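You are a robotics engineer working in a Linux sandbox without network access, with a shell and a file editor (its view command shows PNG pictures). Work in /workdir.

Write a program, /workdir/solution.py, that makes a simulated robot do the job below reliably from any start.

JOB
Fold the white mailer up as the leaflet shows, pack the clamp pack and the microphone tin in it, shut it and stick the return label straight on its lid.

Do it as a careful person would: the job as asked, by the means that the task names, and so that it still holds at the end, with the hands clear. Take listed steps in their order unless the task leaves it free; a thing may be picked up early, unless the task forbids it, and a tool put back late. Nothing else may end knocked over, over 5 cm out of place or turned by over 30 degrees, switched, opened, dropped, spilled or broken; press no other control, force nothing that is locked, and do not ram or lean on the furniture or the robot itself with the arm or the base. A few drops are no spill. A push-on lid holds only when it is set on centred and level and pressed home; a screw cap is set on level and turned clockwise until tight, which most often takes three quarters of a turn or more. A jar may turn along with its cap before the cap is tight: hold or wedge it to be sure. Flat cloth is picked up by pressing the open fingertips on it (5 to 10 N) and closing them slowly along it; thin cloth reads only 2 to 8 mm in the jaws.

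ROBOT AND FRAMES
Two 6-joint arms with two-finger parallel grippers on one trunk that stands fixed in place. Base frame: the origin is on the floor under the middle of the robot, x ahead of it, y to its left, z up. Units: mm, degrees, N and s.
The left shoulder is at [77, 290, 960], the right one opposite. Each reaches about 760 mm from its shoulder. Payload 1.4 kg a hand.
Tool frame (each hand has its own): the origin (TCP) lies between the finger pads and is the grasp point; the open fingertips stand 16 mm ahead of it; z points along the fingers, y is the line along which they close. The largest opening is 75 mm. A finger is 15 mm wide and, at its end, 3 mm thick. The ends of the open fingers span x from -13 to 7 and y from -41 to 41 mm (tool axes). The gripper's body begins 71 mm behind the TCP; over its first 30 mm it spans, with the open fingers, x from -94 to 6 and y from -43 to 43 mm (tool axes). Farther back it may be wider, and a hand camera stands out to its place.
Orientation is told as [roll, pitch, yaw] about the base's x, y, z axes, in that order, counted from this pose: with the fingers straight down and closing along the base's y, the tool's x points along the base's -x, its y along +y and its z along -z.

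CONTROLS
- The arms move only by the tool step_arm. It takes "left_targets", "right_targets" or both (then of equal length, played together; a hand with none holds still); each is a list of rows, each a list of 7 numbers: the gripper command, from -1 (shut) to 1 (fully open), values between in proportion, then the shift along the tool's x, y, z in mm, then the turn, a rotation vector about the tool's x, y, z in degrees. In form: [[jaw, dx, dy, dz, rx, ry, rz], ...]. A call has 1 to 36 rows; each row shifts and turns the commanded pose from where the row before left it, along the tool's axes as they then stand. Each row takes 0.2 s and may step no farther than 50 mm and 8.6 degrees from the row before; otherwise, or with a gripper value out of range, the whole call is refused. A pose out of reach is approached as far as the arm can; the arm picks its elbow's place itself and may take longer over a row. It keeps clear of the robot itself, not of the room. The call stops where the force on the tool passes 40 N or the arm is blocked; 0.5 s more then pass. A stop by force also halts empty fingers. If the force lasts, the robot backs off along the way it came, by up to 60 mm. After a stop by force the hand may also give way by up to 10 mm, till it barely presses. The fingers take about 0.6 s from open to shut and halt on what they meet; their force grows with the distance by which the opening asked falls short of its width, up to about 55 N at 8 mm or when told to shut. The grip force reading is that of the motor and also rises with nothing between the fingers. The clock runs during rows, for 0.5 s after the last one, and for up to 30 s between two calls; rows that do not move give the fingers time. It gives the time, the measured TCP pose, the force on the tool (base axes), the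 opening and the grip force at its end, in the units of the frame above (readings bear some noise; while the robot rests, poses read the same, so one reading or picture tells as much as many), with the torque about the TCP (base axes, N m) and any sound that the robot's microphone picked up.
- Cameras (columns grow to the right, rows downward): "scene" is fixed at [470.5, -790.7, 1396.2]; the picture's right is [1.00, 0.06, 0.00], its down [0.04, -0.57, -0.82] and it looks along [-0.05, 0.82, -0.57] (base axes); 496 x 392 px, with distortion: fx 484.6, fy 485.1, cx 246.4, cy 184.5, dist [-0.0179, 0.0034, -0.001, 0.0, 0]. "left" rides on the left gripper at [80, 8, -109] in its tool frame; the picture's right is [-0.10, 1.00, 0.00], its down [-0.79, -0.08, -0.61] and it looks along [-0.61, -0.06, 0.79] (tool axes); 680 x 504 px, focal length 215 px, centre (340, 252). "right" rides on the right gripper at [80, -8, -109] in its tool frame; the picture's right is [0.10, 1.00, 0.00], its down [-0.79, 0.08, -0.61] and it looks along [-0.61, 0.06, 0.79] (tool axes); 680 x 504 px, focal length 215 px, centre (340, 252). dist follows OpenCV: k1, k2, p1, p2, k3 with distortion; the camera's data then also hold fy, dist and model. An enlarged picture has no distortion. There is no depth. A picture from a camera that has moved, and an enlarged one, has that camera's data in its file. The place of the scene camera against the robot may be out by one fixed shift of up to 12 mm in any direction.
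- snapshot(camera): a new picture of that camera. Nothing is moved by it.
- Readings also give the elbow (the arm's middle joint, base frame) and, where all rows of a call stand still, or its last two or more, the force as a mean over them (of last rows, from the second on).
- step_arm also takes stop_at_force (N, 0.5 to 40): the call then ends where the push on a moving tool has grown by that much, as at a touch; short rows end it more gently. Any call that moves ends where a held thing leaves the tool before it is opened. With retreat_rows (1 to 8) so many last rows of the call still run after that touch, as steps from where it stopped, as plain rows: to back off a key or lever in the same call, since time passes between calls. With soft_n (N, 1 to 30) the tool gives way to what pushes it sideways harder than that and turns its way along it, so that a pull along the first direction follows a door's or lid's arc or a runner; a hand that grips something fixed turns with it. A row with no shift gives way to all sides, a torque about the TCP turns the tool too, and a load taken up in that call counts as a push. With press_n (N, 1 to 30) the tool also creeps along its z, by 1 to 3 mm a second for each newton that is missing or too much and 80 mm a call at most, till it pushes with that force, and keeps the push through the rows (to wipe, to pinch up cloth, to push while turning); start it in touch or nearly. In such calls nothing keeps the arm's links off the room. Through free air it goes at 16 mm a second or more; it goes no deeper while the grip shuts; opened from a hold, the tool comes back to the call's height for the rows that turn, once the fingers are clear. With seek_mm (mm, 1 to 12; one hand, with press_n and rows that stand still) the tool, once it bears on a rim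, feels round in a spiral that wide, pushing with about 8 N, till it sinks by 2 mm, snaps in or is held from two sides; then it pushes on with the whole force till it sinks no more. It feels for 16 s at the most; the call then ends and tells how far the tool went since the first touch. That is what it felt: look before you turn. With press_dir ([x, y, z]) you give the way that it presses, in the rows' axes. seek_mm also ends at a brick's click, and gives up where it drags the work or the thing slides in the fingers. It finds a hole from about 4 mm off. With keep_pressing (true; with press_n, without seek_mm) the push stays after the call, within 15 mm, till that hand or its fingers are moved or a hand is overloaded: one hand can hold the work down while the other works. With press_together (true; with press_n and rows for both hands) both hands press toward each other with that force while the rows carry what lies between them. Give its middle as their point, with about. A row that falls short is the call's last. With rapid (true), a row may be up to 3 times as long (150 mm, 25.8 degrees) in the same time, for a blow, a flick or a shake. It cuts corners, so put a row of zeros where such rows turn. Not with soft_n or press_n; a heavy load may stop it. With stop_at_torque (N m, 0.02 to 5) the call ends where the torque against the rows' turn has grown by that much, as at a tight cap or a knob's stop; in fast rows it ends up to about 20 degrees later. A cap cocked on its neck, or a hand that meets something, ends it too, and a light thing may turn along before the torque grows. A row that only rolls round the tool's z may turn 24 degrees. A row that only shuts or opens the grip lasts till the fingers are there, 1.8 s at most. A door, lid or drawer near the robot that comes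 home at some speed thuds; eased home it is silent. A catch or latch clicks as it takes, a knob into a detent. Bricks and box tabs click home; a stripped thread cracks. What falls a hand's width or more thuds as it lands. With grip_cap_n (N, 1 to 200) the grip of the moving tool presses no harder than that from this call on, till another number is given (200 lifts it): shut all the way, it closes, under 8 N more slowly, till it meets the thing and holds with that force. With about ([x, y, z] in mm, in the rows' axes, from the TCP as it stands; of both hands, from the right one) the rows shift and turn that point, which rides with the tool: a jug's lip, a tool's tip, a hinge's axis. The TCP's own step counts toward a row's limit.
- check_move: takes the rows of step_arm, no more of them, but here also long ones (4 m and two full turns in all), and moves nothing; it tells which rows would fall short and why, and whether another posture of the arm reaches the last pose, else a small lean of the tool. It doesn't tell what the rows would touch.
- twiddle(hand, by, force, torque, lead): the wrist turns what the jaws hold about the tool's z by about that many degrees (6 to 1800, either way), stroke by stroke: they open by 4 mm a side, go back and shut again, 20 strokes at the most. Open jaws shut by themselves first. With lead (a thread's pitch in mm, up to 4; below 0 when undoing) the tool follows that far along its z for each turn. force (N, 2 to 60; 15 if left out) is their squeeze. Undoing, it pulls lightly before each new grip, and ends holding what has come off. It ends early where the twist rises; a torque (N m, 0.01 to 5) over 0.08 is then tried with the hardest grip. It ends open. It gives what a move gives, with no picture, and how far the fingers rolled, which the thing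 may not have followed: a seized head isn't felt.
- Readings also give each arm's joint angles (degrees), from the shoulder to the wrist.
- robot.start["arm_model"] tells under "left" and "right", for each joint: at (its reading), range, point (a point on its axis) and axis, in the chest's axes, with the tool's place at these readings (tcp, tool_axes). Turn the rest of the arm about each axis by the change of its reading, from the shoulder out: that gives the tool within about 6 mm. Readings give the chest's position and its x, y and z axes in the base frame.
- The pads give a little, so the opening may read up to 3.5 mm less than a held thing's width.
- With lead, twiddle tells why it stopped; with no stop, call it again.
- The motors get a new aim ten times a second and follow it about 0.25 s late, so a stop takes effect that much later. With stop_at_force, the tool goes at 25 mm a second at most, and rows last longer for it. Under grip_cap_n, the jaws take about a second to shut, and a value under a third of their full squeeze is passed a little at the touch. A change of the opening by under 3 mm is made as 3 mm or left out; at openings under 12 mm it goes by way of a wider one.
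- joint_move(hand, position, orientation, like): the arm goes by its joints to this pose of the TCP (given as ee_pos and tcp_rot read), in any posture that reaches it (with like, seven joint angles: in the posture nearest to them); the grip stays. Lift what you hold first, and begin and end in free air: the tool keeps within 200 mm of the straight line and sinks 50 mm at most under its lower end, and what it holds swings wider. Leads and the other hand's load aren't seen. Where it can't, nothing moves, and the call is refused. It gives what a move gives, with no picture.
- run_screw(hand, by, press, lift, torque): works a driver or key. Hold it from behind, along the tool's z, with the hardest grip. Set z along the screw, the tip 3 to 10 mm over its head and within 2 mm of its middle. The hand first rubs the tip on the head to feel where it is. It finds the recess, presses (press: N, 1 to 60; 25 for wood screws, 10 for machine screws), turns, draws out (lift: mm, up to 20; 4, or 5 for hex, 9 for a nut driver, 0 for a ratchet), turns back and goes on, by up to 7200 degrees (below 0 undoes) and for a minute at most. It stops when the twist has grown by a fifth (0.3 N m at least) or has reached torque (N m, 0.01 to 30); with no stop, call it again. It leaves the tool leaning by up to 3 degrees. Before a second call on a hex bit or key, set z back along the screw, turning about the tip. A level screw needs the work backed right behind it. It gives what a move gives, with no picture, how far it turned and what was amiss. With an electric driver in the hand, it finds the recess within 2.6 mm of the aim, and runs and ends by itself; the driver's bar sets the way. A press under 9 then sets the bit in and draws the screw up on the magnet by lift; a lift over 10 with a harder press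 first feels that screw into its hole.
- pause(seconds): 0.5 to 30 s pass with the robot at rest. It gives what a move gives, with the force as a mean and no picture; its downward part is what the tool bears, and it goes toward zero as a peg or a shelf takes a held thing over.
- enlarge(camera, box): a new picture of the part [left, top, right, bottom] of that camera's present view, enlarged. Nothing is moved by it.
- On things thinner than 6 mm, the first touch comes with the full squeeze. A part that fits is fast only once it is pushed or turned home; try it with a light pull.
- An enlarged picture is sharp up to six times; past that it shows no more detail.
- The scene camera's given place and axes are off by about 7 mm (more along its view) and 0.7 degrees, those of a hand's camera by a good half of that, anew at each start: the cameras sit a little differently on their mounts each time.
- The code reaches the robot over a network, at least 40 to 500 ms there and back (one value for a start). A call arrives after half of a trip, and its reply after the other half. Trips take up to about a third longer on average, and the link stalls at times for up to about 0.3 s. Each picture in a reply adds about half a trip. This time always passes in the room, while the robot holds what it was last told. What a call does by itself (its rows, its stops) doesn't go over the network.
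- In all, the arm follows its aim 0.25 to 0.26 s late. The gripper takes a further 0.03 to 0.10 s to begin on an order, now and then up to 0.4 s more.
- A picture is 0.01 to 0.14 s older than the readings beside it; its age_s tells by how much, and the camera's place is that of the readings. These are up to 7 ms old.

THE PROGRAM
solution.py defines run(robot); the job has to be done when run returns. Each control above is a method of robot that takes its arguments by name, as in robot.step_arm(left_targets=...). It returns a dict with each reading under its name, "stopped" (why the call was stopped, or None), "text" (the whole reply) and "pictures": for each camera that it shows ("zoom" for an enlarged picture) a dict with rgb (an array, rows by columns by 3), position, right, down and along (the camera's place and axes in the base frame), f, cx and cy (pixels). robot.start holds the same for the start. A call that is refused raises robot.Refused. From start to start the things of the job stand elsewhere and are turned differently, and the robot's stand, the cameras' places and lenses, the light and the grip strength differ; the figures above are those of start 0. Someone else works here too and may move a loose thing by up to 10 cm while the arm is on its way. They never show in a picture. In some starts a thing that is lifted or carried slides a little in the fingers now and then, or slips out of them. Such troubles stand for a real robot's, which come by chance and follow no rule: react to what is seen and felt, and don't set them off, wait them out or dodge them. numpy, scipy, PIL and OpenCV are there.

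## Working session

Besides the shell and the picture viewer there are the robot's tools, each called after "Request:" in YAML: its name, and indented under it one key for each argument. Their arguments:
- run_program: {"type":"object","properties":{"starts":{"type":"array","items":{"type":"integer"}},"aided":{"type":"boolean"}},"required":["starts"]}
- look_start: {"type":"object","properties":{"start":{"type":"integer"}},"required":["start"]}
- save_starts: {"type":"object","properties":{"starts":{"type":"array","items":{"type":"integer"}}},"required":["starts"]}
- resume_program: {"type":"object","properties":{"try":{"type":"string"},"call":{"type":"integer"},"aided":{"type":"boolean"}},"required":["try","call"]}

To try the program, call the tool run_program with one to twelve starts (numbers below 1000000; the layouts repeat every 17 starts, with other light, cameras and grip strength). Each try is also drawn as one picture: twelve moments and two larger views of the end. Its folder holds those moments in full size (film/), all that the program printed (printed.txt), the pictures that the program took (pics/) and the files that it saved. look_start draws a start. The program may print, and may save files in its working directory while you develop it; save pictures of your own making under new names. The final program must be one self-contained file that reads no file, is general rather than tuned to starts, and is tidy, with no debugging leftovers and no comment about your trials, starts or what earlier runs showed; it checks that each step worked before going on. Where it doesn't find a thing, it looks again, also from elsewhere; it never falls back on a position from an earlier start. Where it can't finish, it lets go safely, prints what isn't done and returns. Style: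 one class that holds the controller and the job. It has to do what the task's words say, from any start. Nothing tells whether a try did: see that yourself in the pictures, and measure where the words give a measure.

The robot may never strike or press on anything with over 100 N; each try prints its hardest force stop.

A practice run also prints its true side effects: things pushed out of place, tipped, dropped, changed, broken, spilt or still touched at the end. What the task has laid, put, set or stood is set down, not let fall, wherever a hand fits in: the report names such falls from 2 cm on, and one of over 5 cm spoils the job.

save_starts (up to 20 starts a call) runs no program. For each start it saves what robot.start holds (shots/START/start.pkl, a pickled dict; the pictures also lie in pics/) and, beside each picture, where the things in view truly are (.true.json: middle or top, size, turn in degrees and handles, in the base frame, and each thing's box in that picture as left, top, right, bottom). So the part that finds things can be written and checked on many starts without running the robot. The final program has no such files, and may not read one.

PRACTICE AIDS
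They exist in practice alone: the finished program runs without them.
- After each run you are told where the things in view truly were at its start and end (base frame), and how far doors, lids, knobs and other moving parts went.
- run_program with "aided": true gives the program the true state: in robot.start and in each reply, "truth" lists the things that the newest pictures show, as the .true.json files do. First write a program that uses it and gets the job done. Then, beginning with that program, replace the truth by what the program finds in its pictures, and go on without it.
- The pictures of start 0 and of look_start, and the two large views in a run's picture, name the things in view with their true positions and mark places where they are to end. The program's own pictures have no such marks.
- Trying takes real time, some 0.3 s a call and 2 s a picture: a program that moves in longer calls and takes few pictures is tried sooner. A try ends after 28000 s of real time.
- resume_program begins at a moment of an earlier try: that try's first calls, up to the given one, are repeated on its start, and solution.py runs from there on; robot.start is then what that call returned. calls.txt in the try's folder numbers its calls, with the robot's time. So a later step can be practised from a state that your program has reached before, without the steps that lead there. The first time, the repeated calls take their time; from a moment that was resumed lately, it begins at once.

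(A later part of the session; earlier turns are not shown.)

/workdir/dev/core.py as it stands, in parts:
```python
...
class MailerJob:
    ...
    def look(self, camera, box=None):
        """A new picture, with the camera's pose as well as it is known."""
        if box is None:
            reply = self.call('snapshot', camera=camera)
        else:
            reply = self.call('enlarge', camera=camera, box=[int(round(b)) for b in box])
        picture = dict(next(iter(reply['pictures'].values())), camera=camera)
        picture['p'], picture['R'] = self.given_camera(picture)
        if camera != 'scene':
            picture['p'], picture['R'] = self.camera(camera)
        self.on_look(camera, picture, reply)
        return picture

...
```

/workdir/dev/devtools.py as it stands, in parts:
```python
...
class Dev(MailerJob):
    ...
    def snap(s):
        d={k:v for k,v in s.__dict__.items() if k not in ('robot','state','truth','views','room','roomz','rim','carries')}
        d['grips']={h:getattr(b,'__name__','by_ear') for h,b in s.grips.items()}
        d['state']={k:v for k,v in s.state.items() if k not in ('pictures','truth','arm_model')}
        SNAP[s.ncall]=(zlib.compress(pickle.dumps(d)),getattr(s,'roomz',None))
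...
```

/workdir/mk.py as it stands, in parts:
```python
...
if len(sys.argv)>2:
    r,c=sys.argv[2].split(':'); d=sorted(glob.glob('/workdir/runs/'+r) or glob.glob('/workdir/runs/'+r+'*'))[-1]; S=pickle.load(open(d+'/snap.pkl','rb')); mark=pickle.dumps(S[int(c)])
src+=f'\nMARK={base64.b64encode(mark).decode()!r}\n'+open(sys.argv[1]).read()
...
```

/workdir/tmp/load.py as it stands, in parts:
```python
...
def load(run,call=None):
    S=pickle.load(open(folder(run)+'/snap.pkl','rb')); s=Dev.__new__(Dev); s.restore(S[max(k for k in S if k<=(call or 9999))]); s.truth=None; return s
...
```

```bash
cd /workdir; cut -c1-230 runs/081_start17/lines.txt
```

```text
blank 0.82549155 [435.  -6. 740.] -29.999999999999993
calibrated on 16 views to [1.4 1.5 1.6 1.7] [ 0.9 -0.4 -0.1  0.7  0.3  0.3  8.6  0.6 -7.  -0.1 -0.  -0.1 -0.9 -0.2 -0.1  2.4  0.1 -2.3 -3.5 -2.2  2.2  0.  -0.2 -0.2]
gauge -0.8 [-2.1 -6.2]
target [378.  -8. 740.] from [429.9 -12.2 740. ] -31.836241823729434
 64   see q0.47 moved 1 err 1,1,0 
 65 steered L(-149,70,1) d(-12,-12,0) r(-3,2,-0) F(6,5,4) w0 R(83,-102,0) d(-13,-2,1) r(-1,2,1) F(-0,-6,2) w0  |box -29,-14,2 y28 t0
 66 steered L(-162,56,1) d(-13,-10,0) r(-2,2,0) F(5,5,4) w0 R(82,-100,1) d(-24,-6,0) r(-2,4,0) F(6,-0,4) w0  |box -35,-22,2 y32 t0
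blank 0.8222899 [378.  -9. 740.] 3.0000000000000004
 75   see q0.52 moved 3 err 1,1,-1 
target [378.  -8. 740.] from [380.8 -10.3 740. ] 1.6956742024075713
blank 0.8224971 [378.  -9. 740.] 3.0000000000000004
 82   see q0.52 moved 3 err 2,1,-1 
calibrated on 16 views to [1.5 1.6 2.3 2.4] [ 1.  -0.2 -0.6  0.9  0.4  0.4  8.5  0.6 -7.  -0.  -0.  -0.1 -1.  -0.2 -0.2  2.5  0.  -2.4 -3.7 -1.9  2.7  0.1 -0.2 -0.2]
gauge -0.4 [-1.1 -5.3]
138   see q0.51 moved 3 err 2,-2,-0 
140 pinch 0.35 30N 14N R(-75,-57,-6) d(3,12,7) r(3,0,-0) F(-2,-1,25) w74 F=2 |box 6,-1,1 y1 t0
141 tilt 9N R(-53,-54,22) d(-8,9,7) r(2,3,-2) F(-3,-2,30) w64 F=61 |box 6,-1,1 y1 t0
151   see q0.48 moved 4 err 1,1,0 F=29/27
151 > front @386,-9,2 F=27 |box 1,1,2 y0 t0
155   see q0.46 moved 2 err 3,2,0 
162 sweep 138 3.9N lag 4 R(-24,-45,36) d(2,0,-3) r(-0,0,0) F(-6,-1,2) w0 F=129 |box 3,1,1 y0 t0
163 sweep 138 5.4N lag 2 R(-22,-45,35) d(0,0,-2) r(-0,0,0) F(-3,0,3) w0 F=132 |box 3,1,1 y0 t0
164 flat 8 R(-20,-46,33) d(-1,1,-1) r(0,1,0) F(-6,-1,5) w0 F=136 LFe=-2 RFe=-2 |box 3,1,1 y0 t0
165 flat 11 R(-18,-46,31) d(-1,1,-1) r(0,1,0) F(-8,-1,8) w0 F=139 LFe=-9 RFe=-9 |box 3,1,1 y0 t0
166 flat 15 R(-16,-47,28) d(-1,2,-0) r(0,1,0) F(-8,-1,9) w0 F=143 LFe=-17 RFe=-17 |box 3,1,1 y0 t0
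167 flat 18 R(-15,-47,26) d(-1,2,-0) r(0,1,0) F(-9,0,12) w0 F=147 LFe=-27 RFe=-27 |box 3,1,1 y0 t0
168 flat 22 R(-13,-47,22) d(-1,2,1) r(1,1,0) F(-9,2,16) w0 F=152 LFe=-44 RFe=-44 |box 3,1,1 y0 t0
169 flat 25 R(-11,-48,16) d(-1,3,4) r(1,1,0) F(-8,3,19) w0 F=161 LFe=-76 RFe=-76 |box 3,1,1 y0 t0
170 flat R(-11,-48,16) d(-1,3,4) r(1,1,0) F(-8,2,20) w0 F=161 LFe=-78 RFe=-78 |box 3,1,1 y0 t0
181   see q0.46 moved 2 err 1,0,-0 F=95/95 LFe=-43/-43 RFe=-43/-43
181 > front @386,-9,2 F=95 LFe=-43 RFe=-43 |box 1,0,1 y-0 t0
185   see q0.46 moved 2 err 2,-1,-0 
187 gripped R(-47,-47,35) d(-2,-1,-5) r(-0,0,0) F(-0,-1,1) w2 F=95 LFe=-43 RFe=-43 |box 4,-1,2 y1 t0
194 sweep 180 1.5N lag 8 L(-41,44,19) d(-8,-0,4) r(0,1,-0) F(5,-0,-1) w0 F=82 LFe=172 RFe=-43 |box 6,-2,2 y-0 t0
195 sweep 180 2.5N lag 7 L(-41,44,19) d(-8,-0,5) r(1,2,-0) F(8,0,-0) w0 F=82 LFe=172 RFe=-43 |box 5,-2,2 y-0 t0
201   see q0.42 moved 5 err 1,1,0 LFe=98/97
201 > left front ear @390,-8,1 F=89 LFe=97 RFe=-43 |box 1,1,2 y0 t0
205 pinched L(80,91,60) d(0,7,-4) r(3,-0,0) F(-0,-0,0) w2 F=89 LFe=97 RFe=-43 LBe=28 Ro=11 Rt=2 |box 1,-6,24 y0 t14
207 bent L(81,77,29) d(-0,-2,-4) r(1,0,-0) F(-2,2,2) w2 F=89 lid=1 LFe=97 RFe=-43 LBe=102 Lo=1 Ro=2 Rt=1 |box 3,2,3 y0 t1
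214   see q0.39 moved 4 err 1,-1,1 LBe=50
214 > left back ear @392,-5,2 F=89 LFe=97 RFe=-43 RBe=1 Lo=1 Ro=2 Rt=1 Ri=1 |box 1,-1,2 y1 t1
216 carried R(-53,-47,37) d(-6,-7,-4) r(-2,1,-0) F(2,2,0) w2 F=89 LFe=97 RFe=-43 RBe=1 Lo=1 Ro=2 Rt=1 Ri=1 |box 0,-1,3 y1 t1
218   see q0.42 moved 2 err 0,-3,0 
222 sweep 180 0.8N lag 3 L(78,47,10) d(2,-3,-3) r(-0,-0,0) F(-3,2,1) w0 F=89 LFe=97 RFe=-43 LBe=171 Lo=1 Ro=2 Rt=1 |box 0,-3,3 y0 t1
223 sweep 180 1.5N lag 3 L(79,47,9) d(1,-3,-3) r(-0,-1,0) F(-4,2,3) w0 F=89 LFe=97 RFe=-43 LBe=172 Lo=1 Ro=2 Rt=1 |box 0,-3,3 y0 t1
228   see q0.42 moved 3 err 1,-1,0 LBe=94
228 > left back ear @378,-7,0 F=89 LFe=97 RFe=-43 RBe=1 Lo=1 Ro=2 Rt=1 Ri=1 |box 1,-1,3 y0 t1
234   see q0.46 moved 2 err 1,2,0 
238   see q0.43 moved 2 err 3,1,1 
240 gripped L(-49,45,33) d(-3,2,-3) r(0,0,0) F(-1,1,2) w2 F=89 LFe=97 RFe=-43 LBe=95 Lo=1 Ro=1 Rt=1 Ri=1 |box 5,1,2 y1 t0
247 sweep 180 1.7N lag 8 R(-41,-47,21) d(-8,3,3) r(-0,2,0) F(6,-0,-1) w0 F=81 LFe=97 RFe=172 LBe=95 RBe=1 Lo=1 Ro=1 Rt=1 Ri=1 |box 6,1,2 y1 t0
248 sweep 180 2.8N lag 7 R(-42,-47,22) d(-7,3,1) r(-0,1,0) F(2,-2,0) w0 F=81 LFe=97 RFe=172 LBe=95 RBe=1 Lo=1 Ro=1 Rt=1 Ri=1 |box 6,1,2 y1 t0
254   see q0.43 moved 5 err 1,1,-0 RFe=97/98
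254 > right front ear @382,-9,1 F=89 LFe=97 RFe=98 LBe=95 Lo=1 Ro=1 Rt=1 Ri=1 |box 1,1,2 y-0 t0
258 pinched R(79,-94,61) d(1,-4,-5) r(-2,-1,-0) F(-1,0,0) w2 F=89 LFe=97 RFe=98 RBe=28 Lo=13 Ro=1 Lt=1 Rt=1 Ri=1 Rw=1 |box 2,6,23 y1 t14
260 bent R(81,-75,32) d(0,-0,-7) r(-1,0,0) F(-5,-3,2) w2 F=89 lid=1 LFe=97 RFe=98 RBe=101 Lo=6 Ro=1 Lt=1 Rt=1 Rw=1 |box 6,-2,3 y-0 t1
267   see q0.40 moved 6 err 1,1,-0 RBe=49
267 > right back ear @387,-12,1 F=89 LFe=97 RFe=98 LBe=95 Lo=6 Ro=1 Lt=1 Rt=1 Ri=1 |box 1,1,2 y-0 t1
271 sweep 180 1.0N lag 5 R(78,-50,11) d(2,6,-5) r(0,-0,-0) F(-1,-2,2) w0 F=89 LFe=97 RFe=98 RBe=166 Lo=6 Ro=1 Lt=1 Rt=1 Rw=1 |box 1,1,2 y1 t1
272 sweep 180 2.1N lag 2 R(78,-50,8) d(3,6,-2) r(1,-0,-0) F(-1,-1,3) w0 F=89 LFe=97 RFe=98 RBe=172 Lo=6 Ro=1 Lt=1 Rt=1 Rw=1 |box 1,1,2 y1 t1
277   see q0.42 moved 0 err 1,1,1 RBe=95
277 > right back ear @387,-12,1 F=89 LFe=97 RFe=98 LBe=95 Lo=6 Ro=1 Lt=1 Rt=1 Ri=1 |box 1,1,2 y1 t0
279 carried L(-53,45,35) d(-8,10,-3) r(2,1,-0) F(4,-0,0) w2 F=88 LFe=97 RFe=98 LBe=95 Lo=6 Ro=1 Lt=1 Rt=1 Ri=1 |box 2,2,3 y1 t1
281   see q0.44 moved 3 err -1,2,0 
286 gripped R(83,-84,32) d(-1,3,-7) r(-0,0,-0) F(4,0,1) w2 F=89 LFe=97 RFe=98 RBe=88 Lo=6 Ro=1 Lt=1 Rt=1 Rw=1 |box 2,-3,2 y0 t1
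287 lifted R(43,-83,44) d(3,3,-5) r(-0,-1,1) F(-3,-1,9) w2 F=89 B=60 LFe=97 RFe=98 LBe=95 RBe=91 Lo=6 Ro=1 Rt=1 Ri=1 Rw=1 |box 2,-3,2 y1 t0
291 gripped R(68,-82,42) d(-1,1,-5) r(1,1,-0) F(-5,-2,0) w2 F=89 B=24 LFe=97 RFe=98 RBe=89 Lo=6 Ro=1 Lt=1 Rt=1 Rw=1 |box 3,-2,2 y1 t0
292 swung R(29,-82,35) d(1,1,-2) r(-0,-1,0) F(-1,-1,4) w2 F=89 B=80 LFe=97 RFe=98 LBe=95 RBe=89 Lo=6 Ro=1 Rt=1 Ri=1 Rw=1 |box 4,-2,2 y1 t0
298   see q0.32 moved 3 err 1,-1,0 B=81/81
298 > back @358,-12,1 F=89 B=81 RFe=98 RBe=89 Ro=1 Rt=1 Ri=1 Lw=1 Rw=1 |box 1,-1,1 y0 t0
299 carried R(25,-81,37) d(3,2,-2) r(-0,-0,-0) F(-2,-1,2) w2 F=89 B=80 RFe=98 RBe=90 Ro=1 Rt=1 Ri=1 Lw=1 Rw=1 |box -7,-1,2 y4 t1
301   see q0.36 moved 8 err 2,-1,0 
302 tilted R(29,-90,34) d(1,1,0) r(1,-0,-0) F(1,2,2) w2 F=89 B=81 RFe=98 RBe=86 Ro=11 Lt=1 Rt=1 Ri=1 Rw=1 |box 6,-1,18 y-1 t11
303 under L(-14,182,24) d(-2,-0,-1) r(0,1,0) F(1,1,1) w0 F=89 B=81 RFe=98 RBe=86 Lo=5 Ro=11 Lt=1 Rt=1 Ri=1 Rw=1 |box 6,-1,18 y-1 t11
304 down L(-18,175,25) d(2,0,3) r(1,-0,0) F(1,2,-3) w0 F=89 B=81 RFe=98 RBe=87 Lo=18 Ro=2 Lt=7 Rt=1 Li=6 Ri=1 Rw=1 |box 5,-0,2 y-1 t0
306 a L(-21,77,96) d(5,-1,3) r(-0,-0,0) F(-3,3,3) w10 B=88 LFe=97 RFe=98 RBe=91 Lo=91 Ro=2 Lt=6 Rt=1 Li=5 Lw=1 Rw=1 |box 1,-4,2 y3 t0
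307   see q0.24 moved 6 err 1,2,1 
308 b L(-13,67,62) d(4,1,-1) r(1,-0,1) F(-3,7,4) w65 LFe=97 RFe=98 LBe=96 RBe=92 Lo=91 Ro=2 Lt=39 Rt=1 Li=14 Lw=1 Rw=1 |box -2,-1,1 y3 t0
309 d L(-14,69,44) d(5,3,4) r(1,-1,0) F(1,-1,2) w31 LFe=97 RFe=98 LBe=96 RBe=94 Lo=90 Ro=2 Lt=98 Rt=1 Li=17 Lw=1 Rw=1 |box -2,-4,1 y3 t0
310 f L(-8,69,28) d(-1,2,-6) r(2,-0,-1) F(-4,7,5) w32 F=89 LFe=94 RFe=98 LBe=94 RBe=93 Lo=90 Ro=2 Lt=99 Rt=1 Li=56 Rw=1 |box -1,-4,2 y3 t0
   ! 311 heard: click
311 i L(-3,76,28) d(-6,5,-4) r(1,2,-0) F(0,-2,2) w11 B=88 LFe=90 RFe=98 LBe=90 RBe=93 Lo=90 Ro=2 Lt=80 Rt=1 Li=101 Rw=1 |box -0,-6,1 y2 t0
312 j L(-7,76,20) d(-2,4,4) r(1,0,0) F(2,-3,3) w11 B=88 LFe=89 RFe=98 LBe=89 RBe=93 Lo=90 Ro=2 Lt=81 Rt=1 Li=99 Rw=1 |box -0,-6,1 y2 t0
313 squeezed L(-8,79,23) d(-1,1,1) r(1,0,-0) F(-0,1,-3) w9 B=89 LFe=89 RFe=98 LBe=89 RBe=93 Lo=90 Ro=2 Lt=82 Rt=1 Li=98 Rw=1 |box -1,-1,3 y3 t1
314 open L(-10,81,22) d(1,-1,2) r(0,-0,-0) F(-2,1,-1) w30 B=89 LFe=89 RFe=98 LBe=89 RBe=93 Lo=90 Ro=2 Lt=82 Rt=1 Li=97 Rw=1 |box -1,-1,2 y3 t1
   poor fit 0.20
320   see q0.20 moved 2 err 1,-1,0 Lo=90
320 > left outer @367,-16,8 F=89 B=89 RFe=98 RBe=93 Ro=2 Rt=1 Li=97 Ri=1 Lw=1 Rw=1 |box 1,-1,2 y0 t0
   ! 321 left hand out of reach, approached as far as the arm can: row 8 (row 8: the arm would meet the robot's body; short by 14.0 mm and 
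321 trouble in hand_over: left hand out of reach, approached as far as the arm can: row 8 (row 8: the arm would meet the robot's body; short by 14.0 mm and 0.0 degrees) L(-31,80,104) d(0,0,0) r(0,0,0) F(0,2,1) w30 R(19,-78,30) d(2
   ! 325 right hand out of reach, approached as far as the arm can: row 5 (row 5: the arm would meet the other arm; short by 13.0 mm and 0.
333   see q0.30 moved 2 err 1,1,1 Lo=89/90
333 > left outer @366,-17,8 F=89 B=89 LFe=89 RFe=97 LBe=89 RBe=93 Lo=90 Ro=2 Lt=82 Rt=1 Li=97 Ri=1 Lw=1 Rw=1 |box 1,1,1 y1 t0
ERR 'left' ['work:1593', 'fold_up:1577', 'close_side:1506', 'bring:1441', 'carry:987']
```

```bash
cd /workdir; grep -v -E "sweep|flat |  see q" runs/081_start21/lines.txt | cut -c1-200 | sed -E 's/ (Lo|Ro|Lt|Rt|Li|Ri|Lw|Rw)=[12]\b//g'; echo; cut -c1-260 runs/081_start33/lines.txt
```

```text
blank 0.69399524 [426. -54. 740.] -24.000000000000004
calibrated on 16 views to [1.6 1.7 1.7 2.4] [-1.2 -0.1  0.   2.3  1.2 -0.7  0.9  0.6  2.6 -0.1  0.1  0.1  2.  -0.4 -0.2 -1.1  1.7  0.3  0.6 -0.6 -2.3 -0.3  0.3  0.1]
gauge 1.2 [3.5 7.9]
target [378.  -8. 740.] from [422.5 -48.1 740. ] -21.836066007319193
 65 steered L(-146,125,-1) d(-9,-4,2) r(-1,2,-1) F(6,2,4) w0 R(49,-87,-0) d(-4,8,1) r(1,1,0) F(2,-2,5) w0  |box -44,20,2 y17 t0
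 66 steered L(-157,122,-1) d(-8,-6,2) r(-1,1,-0) F(6,2,5) w0 R(45,-84,0) d(-4,12,1) r(2,1,0) F(2,-6,4) w0  |box -51,20,2 y19 t0
blank 0.8397281 [372.  -3. 740.] 0.0
target [378.  -8. 740.] from [373.3  -6.4 740. ] -1.4599948953602144
blank 0.84394 [372.  -3. 740.] 0.0
calibrated on 16 views to [1.7 1.8 2.  2. ] [-1.3 -0.1 -0.1  2.4  1.2 -0.8  0.8  0.5  2.9 -0.1  0.1  0.1  2.1 -0.3 -0.5 -1.   1.7  0.3  0.6 -0.5 -1.8 -0.3  0.3  0.1]
gauge 1.6 [2.7 8.1]
140 pinch 0.25 30N 14N R(-71,-58,-3) d(-0,13,5) r(3,1,-0) F(-2,1,25) w74 F=2 |box 4,1,1 y-0 t0
141 tilt 6N R(-56,-51,23) d(-5,6,6) r(1,2,-2) F(3,2,30) w61 F=57 |box 5,1,1 y-0 t0
142 trouble in prise_front: a pose is out of reach L(-133,330,244) d(-0,-0,-0) r(-0,0,-0) F(1,1,-1) w0 R(-63,-50,31) d(2,5,-2) r(2,-1,-0) F(-0,1,11) w74 F=26 |box 5,1,1 y-0 t0
152 > front @383,-11,-0 F=26 |box -0,-1,2 y1 t0
182 > front @383,-12,0 F=95 LFe=-44 RFe=-44 |box 0,-0,1 y0 t0
188 gripped R(-45,-49,33) d(-4,1,-3) r(-0,1,-0) F(1,-1,2) w2 F=95 LFe=-44 RFe=-44 |box 5,-1,2 y0 t0
202 > left front ear @387,-11,-0 F=89 LFe=97 RFe=-44 |box 1,-0,2 y-0 t0
206 pinched L(78,92,59) d(2,6,-3) r(2,-0,0) F(-1,-1,-0) w2 F=90 LFe=97 RFe=-44 LBe=28 Ro=11 |box 2,-6,24 y1 t14
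208 bent L(79,77,28) d(2,-2,-3) r(0,-0,-0) F(-8,7,2) w2 F=90 lid=1 LFe=97 RFe=-44 LBe=102 |box 3,3,3 y1 t1
215 > left back ear @390,-6,0 F=90 LFe=97 RFe=-44 RBe=1 |box 1,-2,3 y1 t1
217 carried R(-52,-50,36) d(-7,-5,-1) r(-1,1,-0) F(4,1,0) w2 F=89 LFe=97 RFe=-44 RBe=1 |box 2,-3,3 y-0 t1
228 > left back ear @378,-8,-0 F=89 LFe=97 RFe=-44 RBe=1 |box 1,-1,3 y-0 t1
240 gripped L(-50,45,34) d(-1,3,-4) r(1,0,-0) F(0,1,1) w2 F=89 LFe=97 RFe=-44 LBe=88 |box 4,1,2 y1 t0
254 > right front ear @382,-10,1 F=89 LFe=97 RFe=96 LBe=88 |box 0,1,2 y0 t0
258 pinched R(80,-93,59) d(0,-5,-3) r(-2,-1,-0) F(0,-0,-0) w2 F=89 LFe=96 RFe=96 RBe=29 Lo=12 |box 1,5,22 y0 t13
260 bent R(81,-76,30) d(-0,1,-5) r(-0,0,-0) F(-3,-4,2) w2 F=89 B=1 lid=1 LFe=96 RFe=96 RBe=102 Lo=5 |box 2,-2,3 y0 t1
267 > right back ear @384,-14,1 F=89 LFe=96 RFe=96 LBe=88 Lo=5 |box -0,1,3 y0 t1
276 > right back ear @384,-14,1 F=89 LFe=96 RFe=96 LBe=88 Lo=5 |box 1,1,3 y-0 t1
278 carried L(-53,45,36) d(-9,12,-3) r(2,1,-0) F(2,-2,1) w2 F=89 LFe=96 RFe=96 LBe=88 Lo=5 |box 1,1,3 y1 t1
285 gripped R(84,-83,30) d(-3,2,-5) r(0,0,-0) F(-3,-2,1) w2 F=90 LFe=96 RFe=96 RBe=88 Lo=5 |box 2,-3,2 y0 t0
286 lifted R(45,-83,42) d(-0,3,-3) r(0,-0,0) F(-2,-2,8) w2 F=90 B=60 LFe=96 RFe=96 LBe=88 RBe=90 Lo=5 |box 2,-3,1 y0 t0
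290 gripped R(68,-83,40) d(-1,2,-4) r(1,0,0) F(-4,-2,2) w2 F=90 B=24 LFe=96 RFe=96 RBe=89 Lo=5 |box 2,-3,2 y0 t0
291 swung R(30,-84,34) d(-0,3,-1) r(0,-1,-0) F(-1,-1,5) w2 F=90 B=81 LFe=96 RFe=96 LBe=88 RBe=88 Lo=5 |box 2,-3,1 y0 t0
297 > back @357,-10,1 F=90 B=81 RFe=96 RBe=88 |box -0,-3,1 y1 t0
298 carried R(27,-83,35) d(2,0,-1) r(0,-0,-1) F(-3,-1,2) w2 F=90 B=80 RFe=96 RBe=89 |box -5,-2,2 y3 t0
301 tilted R(30,-92,33) d(-0,3,1) r(1,-0,-1) F(2,1,3) w2 F=90 B=81 RFe=96 RBe=86 Ro=11 |box 4,-3,18 y-1 t11
302 under L(-15,180,24) d(-1,2,-1) r(0,1,-0) F(-0,1,2) w0 F=90 B=81 RFe=96 RBe=86 Lo=5 Ro=11 |box 4,-3,18 y-1 t11
303 down L(-17,174,24) d(1,1,4) r(1,-0,0) F(0,2,-2) w0 F=90 B=81 RFe=96 RBe=88 Lo=17 Lt=7 Li=6 |box 4,-1,2 y-1 t1
305 a L(-21,76,99) d(5,1,-0) r(0,-0,1) F(-2,2,3) w10 B=88 LFe=96 RFe=96 RBe=90 Lo=90 Lt=6 Li=5 |box -0,-4,1 y2 t0
   poor fit 0.16
308 b L(-16,67,63) d(7,0,-2) r(1,-0,1) F(-2,6,3) w63 LFe=96 RFe=96 LBe=91 RBe=93 Lo=90 Lt=37 Li=14 |box -4,-1,1 y2 t0
309 d L(-17,69,43) d(8,3,4) r(1,-2,0) F(1,1,2) w31 LFe=96 RFe=96 LBe=90 RBe=94 Lo=90 Lt=99 Li=16 |box -5,-4,1 y3 t0
310 f L(-11,68,28) d(2,3,-6) r(1,0,-0) F(-1,4,3) w33 F=90 LFe=94 RFe=96 LBe=90 RBe=94 Lo=90 Lt=99 Li=55 |box -5,-4,1 y3 t0
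   ! 311 stopped in row 14 (left hand): the held thing left the tool; the commanded pose is now the measured one
312 i L(-2,75,27) d(-7,6,-3) r(1,2,-1) F(0,0,-1) w10 B=88 LFe=90 RFe=96 LBe=90 RBe=93 Lo=90 Lt=77 Li=103 |box -0,-6,1 y0 t0
   ! 313 heard: click
313 j L(-7,75,21) d(-2,5,3) r(0,0,0) F(2,-2,4) w10 B=88 LFe=90 RFe=96 LBe=90 RBe=93 Lo=90 Lt=81 Li=99 |box -0,-5,1 y1 t0
314 squeezed L(-8,77,23) d(-1,3,1) r(1,-0,0) F(-0,1,-2) w9 B=89 LFe=90 RFe=96 LBe=89 RBe=93 Lo=90 Lt=82 Li=99 |box -2,-3,2 y1 t1
315 open L(-10,79,22) d(1,1,2) r(0,-1,0) F(-1,2,-1) w30 B=89 LFe=89 RFe=96 LBe=89 RBe=93 Lo=90 Lt=82 Li=98 |box -2,-3,2 y1 t1
   poor fit 0.16
321 > left outer @372,-14,6 F=90 B=89 RFe=96 RBe=93 Li=98 |box -0,-4,2 y-0 t0
   ! 322 left hand out of reach, approached as far as the arm can: row 8 (row 8: the arm would meet the robot's body; short by 10.0 mm and 
322 trouble in hand_over: left hand out of reach, approached as far as the arm can: row 8 (row 8: the arm would meet the robot's body; short by 10.0 mm and 0.0 degrees) L(-31,83,96) d(0,0,0) r(0,0,0) 
334 > left outer @372,-17,6 F=90 B=89 LFe=89 RFe=96 RBe=90 Lo=90 Lt=82 Li=98 |box 0,0,1 y-0 t0
ERR 'left' ['work:1593', 'fold_up:1577', 'close_side:1506', 'bring:1441', 'carry:987']

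blank 0.7534112 [270.   6. 740.] 21.000000000000004
calibrated on 16 views to [1.4 1.5 1.5 1.8] [-1.7 -0.1  0.5  4.4 -0.9  2.5 -3.9 -2.   2.6 -0.1 -0.2 -0.3 -0.5 -0.2  0.9  1.8 -3.   0.2 -7.3 -3.4  8.4  0.   0.5  0.2]
gauge 1.4 [-10.5   3.6]
target [342. -53. 740.] from [261.5   5.6 740. ] 24.378090399379424
 66   see q0.46 moved 3 err 3,-1,-0 
   ! 67 right hand out of reach, approached as far as the arm can: row 20 (row 20: the arm would meet the robot's body; short by 4.0 mm an
   ! 68 right hand out of reach, approached as far as the arm can: row 4 (row 4: the arm would meet the robot's body; short by 4.0 mm and 
   ! 69 right hand out of reach, approached as far as the arm can: row 1 (row 1: the arm would meet the robot's body; short by 11.0 mm and
 69 trouble in steer: right hand out of reach, approached as far as the arm can: row 1 (row 1: the arm would meet the robot's body; short by 11.0 mm and 2.0 degrees) L(147,29,6) d(0,0,0) r(0,0,0) F(-3,5,1) w0 R(-89,-131,-0) d(0,0,0) r(0,0,0) F(1,4,7) w0 LBe=1 
blank 0.839556 [288.  30. 740.] 14.999999999999998
 80   see q0.52 moved 1 err 3,0,0 
target [342. -53. 740.] from [288.7  31.1 740. ] 16.144194508961508
 88   see q0.43 moved 1 err 3,-1,0 
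 89 steered L(116,34,0) d(1,-21,1) r(-4,-1,-1) F(-3,8,6) w0 R(-91,-199,-2) d(28,-7,3) r(-3,-6,1) F(-1,9,7) w0  |box 19,-69,2 y-19 t0
 90 steered L(117,33,1) d(1,-42,0) r(-8,-1,-0) F(-2,12,6) w0 R(-91,-203,-1) d(55,-10,2) r(-3,-10,0) F(-6,11,9) w0  |box 19,-69,2 y-19 t0
blank 0.76822615 [324. -30. 740.] -3.0000000000000004
 99   see q0.50 moved 3 err 3,2,1 
target [342. -53. 740.] from [323.9 -32.5 740. ] -2.497947413342175
107   see q0.46 moved 1 err 3,1,1 
108 steered L(-66,136,1) d(23,-29,-0) r(-6,-4,-0) F(-4,8,7) w0 R(51,-181,-3) d(28,33,4) r(7,-5,-1) F(-7,2,10) w0  |box 3,1,2 y-0 t0
109 steered L(-63,132,2) d(44,-55,-1) r(-11,-9,0) F(-6,12,7) w0 R(52,-178,-1) d(56,62,2) r(11,-11,-1) F(-8,-4,10) w0  |box 3,-0,2 y-0 t0
   ! 110 stopped in row 7 (left hand): the arm was blocked (hand on something outside); the commanded pose is now the measured one
110 trouble in steer: stopped in row 7 (left hand): the arm was blocked (hand on something outside); the commanded pose is now the measured one L(-67,145,10) d(0,0,0) r(0,0,0) F(0,1,1) w0 R(46,-182,7) d(0,0,0) r(0,0,0) F(-0,-0,-0) w0  |box 5,-0,2 y-0 t0
blank 0.7853192 [324. -30. 740.] -3.0000000000000004
121   see q0.50 moved 1 err 2,2,0 
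target [342. -53. 740.] from [324.  -31.4 740. ] -2.798241784817591
130   see q0.45 moved 1 err 2,1,0 
131 steered L(-61,136,1) d(17,-30,0) r(-5,-3,-1) F(-5,10,10) w0 R(81,-144,-2) d(-0,-4,3) r(-1,1,-0) F(-6,1,5) w0 Rt=1 Ri=1 |box 2,1,1 y0 t0
132 steered L(-56,128,2) d(30,-53,-1) r(-10,-6,-1) F(-6,13,9) w0 R(82,-144,-2) d(-1,-8,3) r(-1,1,-0) F(-4,3,5) w0 Rt=1 |box 3,-1,2 y1 t0
blank 0.77609575 [324. -33. 740.] -3.0000000000000004
141   see q0.50 moved 2 err 2,1,0 
target [342. -53. 740.] from [326.3 -32.3 740. ] -2.6755421641552317
151   see q0.45 moved 1 err 2,-1,0 
152 steered L(-62,136,1) d(16,-30,0) r(-5,-3,-1) F(-7,8,10) w0 R(82,-141,-2) d(-3,-7,3) r(-1,2,-0) F(-6,2,5) w0 LFe=1 Ro=1 Rw=1 |box 2,-1,2 y0 t0
153 steered L(-57,129,2) d(28,-52,-1) r(-10,-5,-1) F(-6,13,9) w0 R(82,-141,-2) d(-6,-14,3) r(-2,2,0) F(-1,4,6) w0 Ro=1 Rw=1 |box 2,-1,2 y1 t0
blank 0.7762376 [327. -33. 740.] -3.0000000000000004
162   see q0.49 moved 1 err 2,1,0 
162 STOPPED the blank cannot be brought to the working place RFe=1 Ro=1 |box 2,1,1 y0 t0
```

```bash
cd /workdir; cat dry.py; cat show.py
```

```text
# dry.py layout[,layout] [lim] [exp.py]: run the job on a perfect fake robot, report clearances per call
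import sys,types,traceback
exec(open('/workdir/dev/plan.py').read())
src=''.join(open('/workdir/dev/'+f).read() for f in ('core.py','see.py','fit.py','things.py','fold.py','job.py','devtools.py'))+'\nMARK=""\n'+open(sys.argv[3] if len(sys.argv)>3 else '/workdir/dev/all.py').read()
G={}; exec(src,G); ROOMS=pickle.load(open('/workdir/tmp/rooms.pkl','rb'))
def short(a): return {v:a[k] for k,v in G['SHORT'].items()}
class Dry(G['MailerJob']):
    lim=float(sys.argv[2]) if len(sys.argv)>2 else 4
    def __init__(d,k):
        d.q={}; d.ncall=0; d.out={}; d.k=k
        super().__init__(Rb); d.state=dict(d.state); d.room,d.T,d.box_p,d.box_R=ROOMS[k]; d.obst=[]
        t=d.T['return label']; M=turn(z=(t['yaw']+180)%180-90); d.lab=(A(*t['centre']),M); d.obst.append(('feeder',d.lab[0]+M@A(41,0,-38),M,A(60,59,37.5)))
        a,b=[A(*d.T[n]['centre']) for n in ('clamp pack','microphone tin')]; M=turn(z=np.degrees(np.arctan2(*(a-b)[1::-1])))
        d.obst+=[('tray',(a+b)/2-A(0,0,8),M,A(100,55,4)),('pack',a,M,A(22,28,8.5)),('tin',b,M,A(23,23,8.5))]
        for h in HANDS: d.goal[h]=d.full(d.park(h)); d.q[h]=ik(h,*d.park(h))[0]
        d.cur={h:(*d.tip(h),0) for h in HANDS}
    def joints(d,h): return d.q[h] if h in d.q else super().joints(h)
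    def tip(d,h): return d.goal[h][:2] if hasattr(d,'goal') else super().tip(h)
    def body(d,P,r): return min((boxd([P[:,0]-165,np.abs(P[:,2]-875)-15,np.abs(P[:,1])-420])-r)[:-16].min(),(boxd([np.hypot(P[:,0]-60,np.abs(P[:,1])-300)-55,np.abs(P[:,2]-950)-70])-r)[:-22].min())
    def reaches(d,h,poses):
        T=d.track(h,poses,40,8); q=d.joints(h)
        for p,R,j in T or []:
            q=d.solve(h,p,R,q)[0]
            if d.body(*hand_pts(s,h,p+R@TIP,R,j,q)[:2])<8: return False
        return T is not None
    def move(d,left=None,right=None,jaw=None,step=30.,swing=7.,rest=0,**o):
        st=[f for f in traceback.extract_stack()[1:-1] if f.name not in('go','experiment','achieve','settle','attempt')]; where=' '.join(f.name for f in st[-2:])+f':{st[-1].lineno}'
        d.ncall+=1; d.jaw.update(jaw or {}); paths={h:p for h,p in zip(HANDS,(left,right)) if p}; T={h:d.track(h,p,step,swing) for h,p in paths.items()}; w={}
        for h in T:
            if T[h] is None: w[h[0]+'UNREACH']=-[k for k in range(len(paths[h])) if d.track(h,paths[h][:k+1],step,swing) is None][0]; T[h]=[]; d.q[h]=ik(h,*paths[h][-1][:2])[0]
        s.box_p,s.box_R=d.box_p,d.box_R; n=max([len(t) for t in T.values()]+[0])
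        X=card(short(d.angle)); names=np.concatenate([[n]*len(x) for n,x in X.items()]); Xw=np.concatenate(list(X.values()))
        for k in range(n):
            for h in T:
                if T[h]:
                    p,R,j=T[h][min(k,len(T[h])-1)]; d.q[h]=d.solve(h,p,R,d.joints(h))[0]; d.cur[h]=(p+R@TIP,R,j)
            for h in T if (n-1-k)%2==0 else []:
                o_=G['OTHER'][h]; P,r,dep=hand_pts(s,h,*d.cur[h],d.joints(h)); f,b,_=hand_sdf(s,o_,*d.goal[o_][:2],d.jaw[o_],d.joints(o_),P) if o_ not in T else hand_sdf(s,o_,*d.cur[o_],d.joints(o_),P)
                c=[('arm',(np.minimum(f,b)-r).min()),('board',d.body(P,r)-4),('joint',d.margin(h,d.joints(h))+1)]
                c+=[(nm,(boxd((np.abs((P-c0)@M)-hs).T)-r).min()) for nm,c0,M,hs in d.obst if not any(x in where for x in ('pick','take_label','put_in','set_down'))]
                if st[-1].name in ('aside','over_flap','stick_label','take_label','show_label','pick','find') or 'back=' in (st[-1].line or ''):
                    f,b,_=hand_sdf(s,h,*d.cur[h],d.joints(h),Xw); c.append((':'+names[np.minimum(f+4,b).argmin()],np.minimum(f+4,b).min()))
                for nm,v in c: w[h[0]+nm]=min(w.get(h[0]+nm,999),v)
        for h in paths:
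            d.goal[h]=d.full(paths[h][-1]); d.jaw[h]=d.cur[h][2]; d.cur[h]=(*d.goal[h][:2],d.jaw[h])
        for h in HANDS: d.state[h+'_grip_width']=getattr(d,'w',51)
        for k,v in w.items():
            if v<d.lim: OUT.setdefault((where,k),{}).setdefault(d.k,[]).append(v)
    def say(d,*a):
        if 'trouble' in a[0] or 'STOP' in a[0]: print(d.k,a[0])
        if a[0]=='squeezed': d.clicks+=1
    def log(d,*a): pass
    def see(d,*a): pass
    def view(d,*a): return {}
    def look(d,*a): return {}
    look_at=look
    def calibrate(d):
        for h in HANDS: d.go(h,d.park(h))
    locate_blank=calibrate
    def steer(d,target): super().steer(target); d.box_p,d.box_R=target,np.eye(3)
    def match(d,pic,n,origin,*a):
        if len(a)>3: return 1,origin,0
        t=d.T[n]; return 1,A(*t['centre'][:2],origin[2]),(t['yaw'] if n!='return label' else (t['yaw']+180)%180-90)
    def refind(d,h,n,p,yaw):
        d.w=48 if 'tin' in n else 40 if abs((d.goal[h][1][:,1]@turn(z=yaw)[:,0]))<0.5 else 56; print(d.k,'grip 56') if d.w==56 and 'pack' in n else 0; return p,0
    def is_packed(d,*a): return True
    def find_label(d,h): return d.find(h,'return label',815.5)[:2]
    def label_on_lid(d): d.inspect('lid'); return A(0,0,0),0
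OUT={}
for k in (range(17) if sys.argv[1]=='all' else eval('['+sys.argv[1]+']')):
    d=Dry(k)
    try: G['experiment'](d)
    except Exception as e: print(k,'ERR',e,[f'{f.name}:{f.lineno}' for f in traceback.extract_tb(e.__traceback__)][2:])
for (where,k),v in OUT.items(): print(where,k,' '.join(f'{n}:{min(x):.0f}' for n,x in v.items()) if len(v)<7 else f'x{len(v)} {min(map(min,v.values())):.0f}..{max(map(min,v.values())):.0f}')
import sys,glob,pickle,cv2,numpy as np
# show.py run a-b[,c-d] [cams lrs] [cols]: montage of the logged pictures with calls in these ranges
d=sorted(glob.glob('/workdir/runs/'+sys.argv[1]) or glob.glob('/workdir/runs/'+sys.argv[1].strip('-')+'*'))[-1]
L=pickle.load(open(d+'/log.pkl','rb'))[0]; cams=sys.argv[3] if len(sys.argv)>3 else 'lrs'
rg=[[int(x) for x in r.split('-')] for r in sys.argv[2].split(',')]
sel=[i for i,p in enumerate(L) if any(r[0]<=p['call']<=r[-1] for r in rg) and p['cam'][0] in cams]
n=len(sel); cols=int(sys.argv[4]) if len(sys.argv)>4 else (3 if n<=9 else 4 if n<=16 else 5); w=min(520,1560//cols); h=int(w*0.75)
ims=[]
for i in sel:
    im=cv2.resize(cv2.imdecode(L[i]['pic']['jpg'],1),(w,h),interpolation=cv2.INTER_AREA); im=(255*(im/255.)**0.8).astype(np.uint8)
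    cv2.putText(im,f"c{L[i]['call']} {L[i]['cam'][0]} {L[i]['tag'][-22:]}",(5,16),0,0.5,(0,255,0),2); ims.append(im)
while len(ims)%cols and n>cols: ims.append(np.zeros_like(ims[0]))
cv2.imwrite('/workdir/tmp/a.jpg',np.vstack([np.hstack(ims[k:k+cols]) for k in range(0,len(ims),cols)])); print(d,n)
```

```bash
cd /workdir; ls runs/081_start33; python3 show.py 081_start33 95-162 s 3
```

```text
calls.txt
film
film.png
hist.pkl
lines.txt
log.pkl
pics
printed.txt
snap.pkl
solution.py
/workdir/runs/081_start33 4
```

View /workdir/tmp/a.jpg

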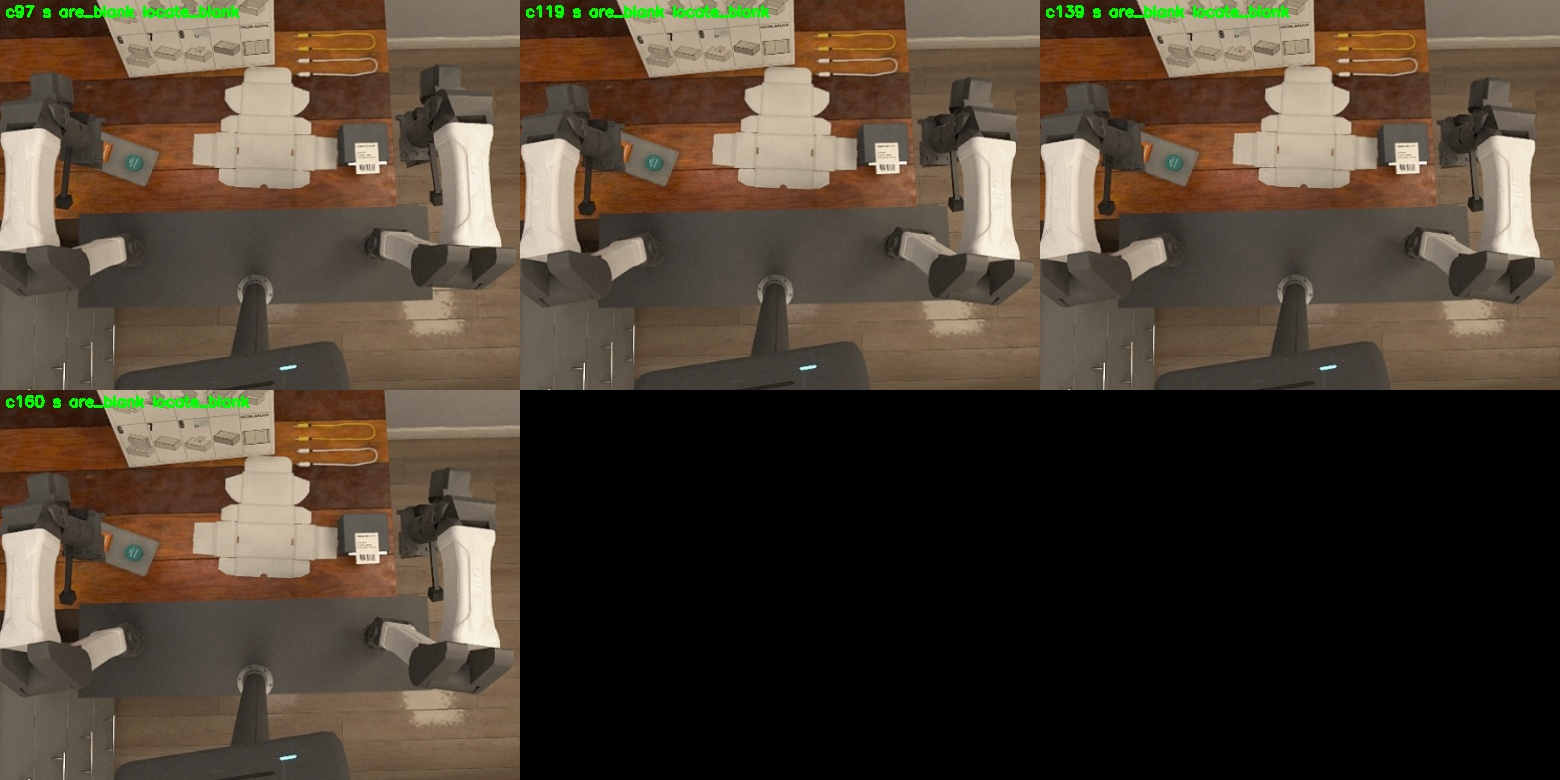

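```bash
cd /workdir; cat > tmp/room.py <<'E'
import sys,pickle,zlib,glob,numpy as np,cv2
G={}; exec(open('/workdir/dev/core.py').read().replace('self.on_look','#'),G)
MAP,OUTLINE,turn=G['MAP'],G['OUTLINE'],G['turn']
ims=[]
for a in sys.argv[1:]:
    S=pickle.load(open('/workdir/runs/'+a+'/snap.pkl','rb'))
    last=None
    for c in sorted(S):
        d,z=S[c]
        if z and z!=last:
            last=z; d=pickle.loads(zlib.decompress(d)); room=np.frombuffer(zlib.decompress(z),np.int8).reshape(MAP.shape[:2])
            im=np.dstack([np.clip(128+room*4.,0,255)]*3).astype(np.uint8); im[room<=0]=(0,0,160)
            b=OUTLINE@d['box_R'][:2,:2].T+d['box_p'][:2]-MAP[0,0,:2]
            cv2.polylines(im,[np.int32(b[:,::-1]/3)],True,(0,200,0),1)
            im=cv2.resize(im[::-1,::-1],None,fx=1.35,fy=1.35); cv2.putText(im,f'{a} {c}',(5,15),0,0.5,(0,255,255),1); ims.append(im)
while len(ims)%3: ims.append(0*ims[0])
cv2.imwrite('/workdir/tmp/a.jpg',np.vstack([np.hstack(ims[k:k+3]) for k in range(0,len(ims),3)]))
E
python3 tmp/room.py 081_start33 081_start17 081_start21; python3 - <<'E'
import pickle
R=pickle.load(open('/workdir/tmp/rooms.pkl','rb'))
import numpy as np
for k in range(17):
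    room,T,p,M=R[k]
    print(k,np.round(p[:2]),round(np.degrees(np.arctan2(M[1,0],M[0,0]))),{n:(np.round(t['centre'][:2]).tolist(),round(t['yaw'])) for n,t in T.items() if 'mailer' not in n})
E
```

```text
0 [432.  -7.] -31 {'clamp pack': ([454.0, 276.0], -25), 'microphone tin': ([500.0, 360.0], -29), 'return label': ([460.0, -315.0], -101), 'loan tray': ([477.0, 318.0], -29)}
1 [376.  15.] -39 {'clamp pack': ([419.0, 340.0], 113), 'microphone tin': ([328.0, 309.0], 109), 'return label': ([355.0, -299.0], -92), 'loan tray': ([373.0, 324.0], 109)}
2 [449.  70.] 51 {'clamp pack': ([466.0, 389.0], 70), 'microphone tin': ([379.0, 428.0], 66), 'return label': ([463.0, -249.0], -74), 'loan tray': ([422.0, 409.0], 66)}
3 [450. -71.] 17 {'clamp pack': ([480.0, 301.0], -139), 'microphone tin': ([538.0, 224.0], -143), 'return label': ([570.0, -364.0], -103), 'loan tray': ([509.0, 262.0], -143)}
4 [419. -56.] -23 {'clamp pack': ([552.0, 277.0], -140), 'microphone tin': ([608.0, 199.0], -144), 'return label': ([565.0, -445.0], -76)}
5 [481. -60.] 0 {'clamp pack': ([450.0, 314.0], -139), 'microphone tin': ([507.0, 237.0], -143), 'return label': ([531.0, -323.0], -118), 'loan tray': ([478.0, 276.0], -143)}
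6 [460. -26.] 36 {'clamp pack': ([410.0, 256.0], 87), 'microphone tin': ([315.0, 269.0], 83), 'return label': ([437.0, -373.0], -83), 'loan tray': ([362.0, 262.0], 83)}
7 [364.  58.] -29 {'clamp pack': ([411.0, 339.0], -88), 'microphone tin': ([507.0, 335.0], -92), 'return label': ([430.0, -322.0], -88)}
8 [306.  10.] 5 {'clamp pack': ([387.0, 330.0], -139), 'microphone tin': ([444.0, 253.0], -143), 'return label': ([311.0, -373.0], -111)}
9 [403. -72.] 55 {'clamp pack': ([454.0, 357.0], -155), 'microphone tin': ([489.0, 268.0], -159), 'return label': ([431.0, -337.0], -98)}
10 [249.  96.] -15 {'clamp pack': ([449.0, 230.0], -3), 'microphone tin': ([461.0, 325.0], -7), 'return label': ([330.0, -317.0], -68)}
11 [311. -13.] 9 {'clamp pack': ([278.0, 298.0], -55), 'microphone tin': ([361.0, 347.0], -59), 'return label': ([330.0, -316.0], -122)}
12 [379.  10.] 35 {'clamp pack': ([442.0, 332.0], 57), 'microphone tin': ([366.0, 389.0], 53), 'return label': ([355.0, -312.0], -96), 'loan tray': ([404.0, 361.0], 53)}
13 [373. -50.] -39 {'clamp pack': ([486.0, 287.0], 93), 'microphone tin': ([390.0, 289.0], 89), 'return label': ([417.0, -395.0], -69)}
14 [469.   3.] -17 {'clamp pack': ([422.0, 292.0], -25), 'microphone tin': ([469.0, 376.0], -29), 'return label': ([557.0, -340.0], -105), 'loan tray': ([445.0, 334.0], -29), 'label feeder': ([597.0, -351.0], -105)}
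15 [321. -58.] 2 {'clamp pack': ([425.0, 285.0], -141), 'microphone tin': ([480.0, 207.0], -145), 'return label': ([360.0, -398.0], -75)}
16 [272.   2.] 23 {'clamp pack': ([346.0, 419.0], 162), 'microphone tin': ([310.0, 330.0], 158), 'return label': ([298.0, -301.0], -88), 'loan tray': ([328.0, 375.0], 158)}
```

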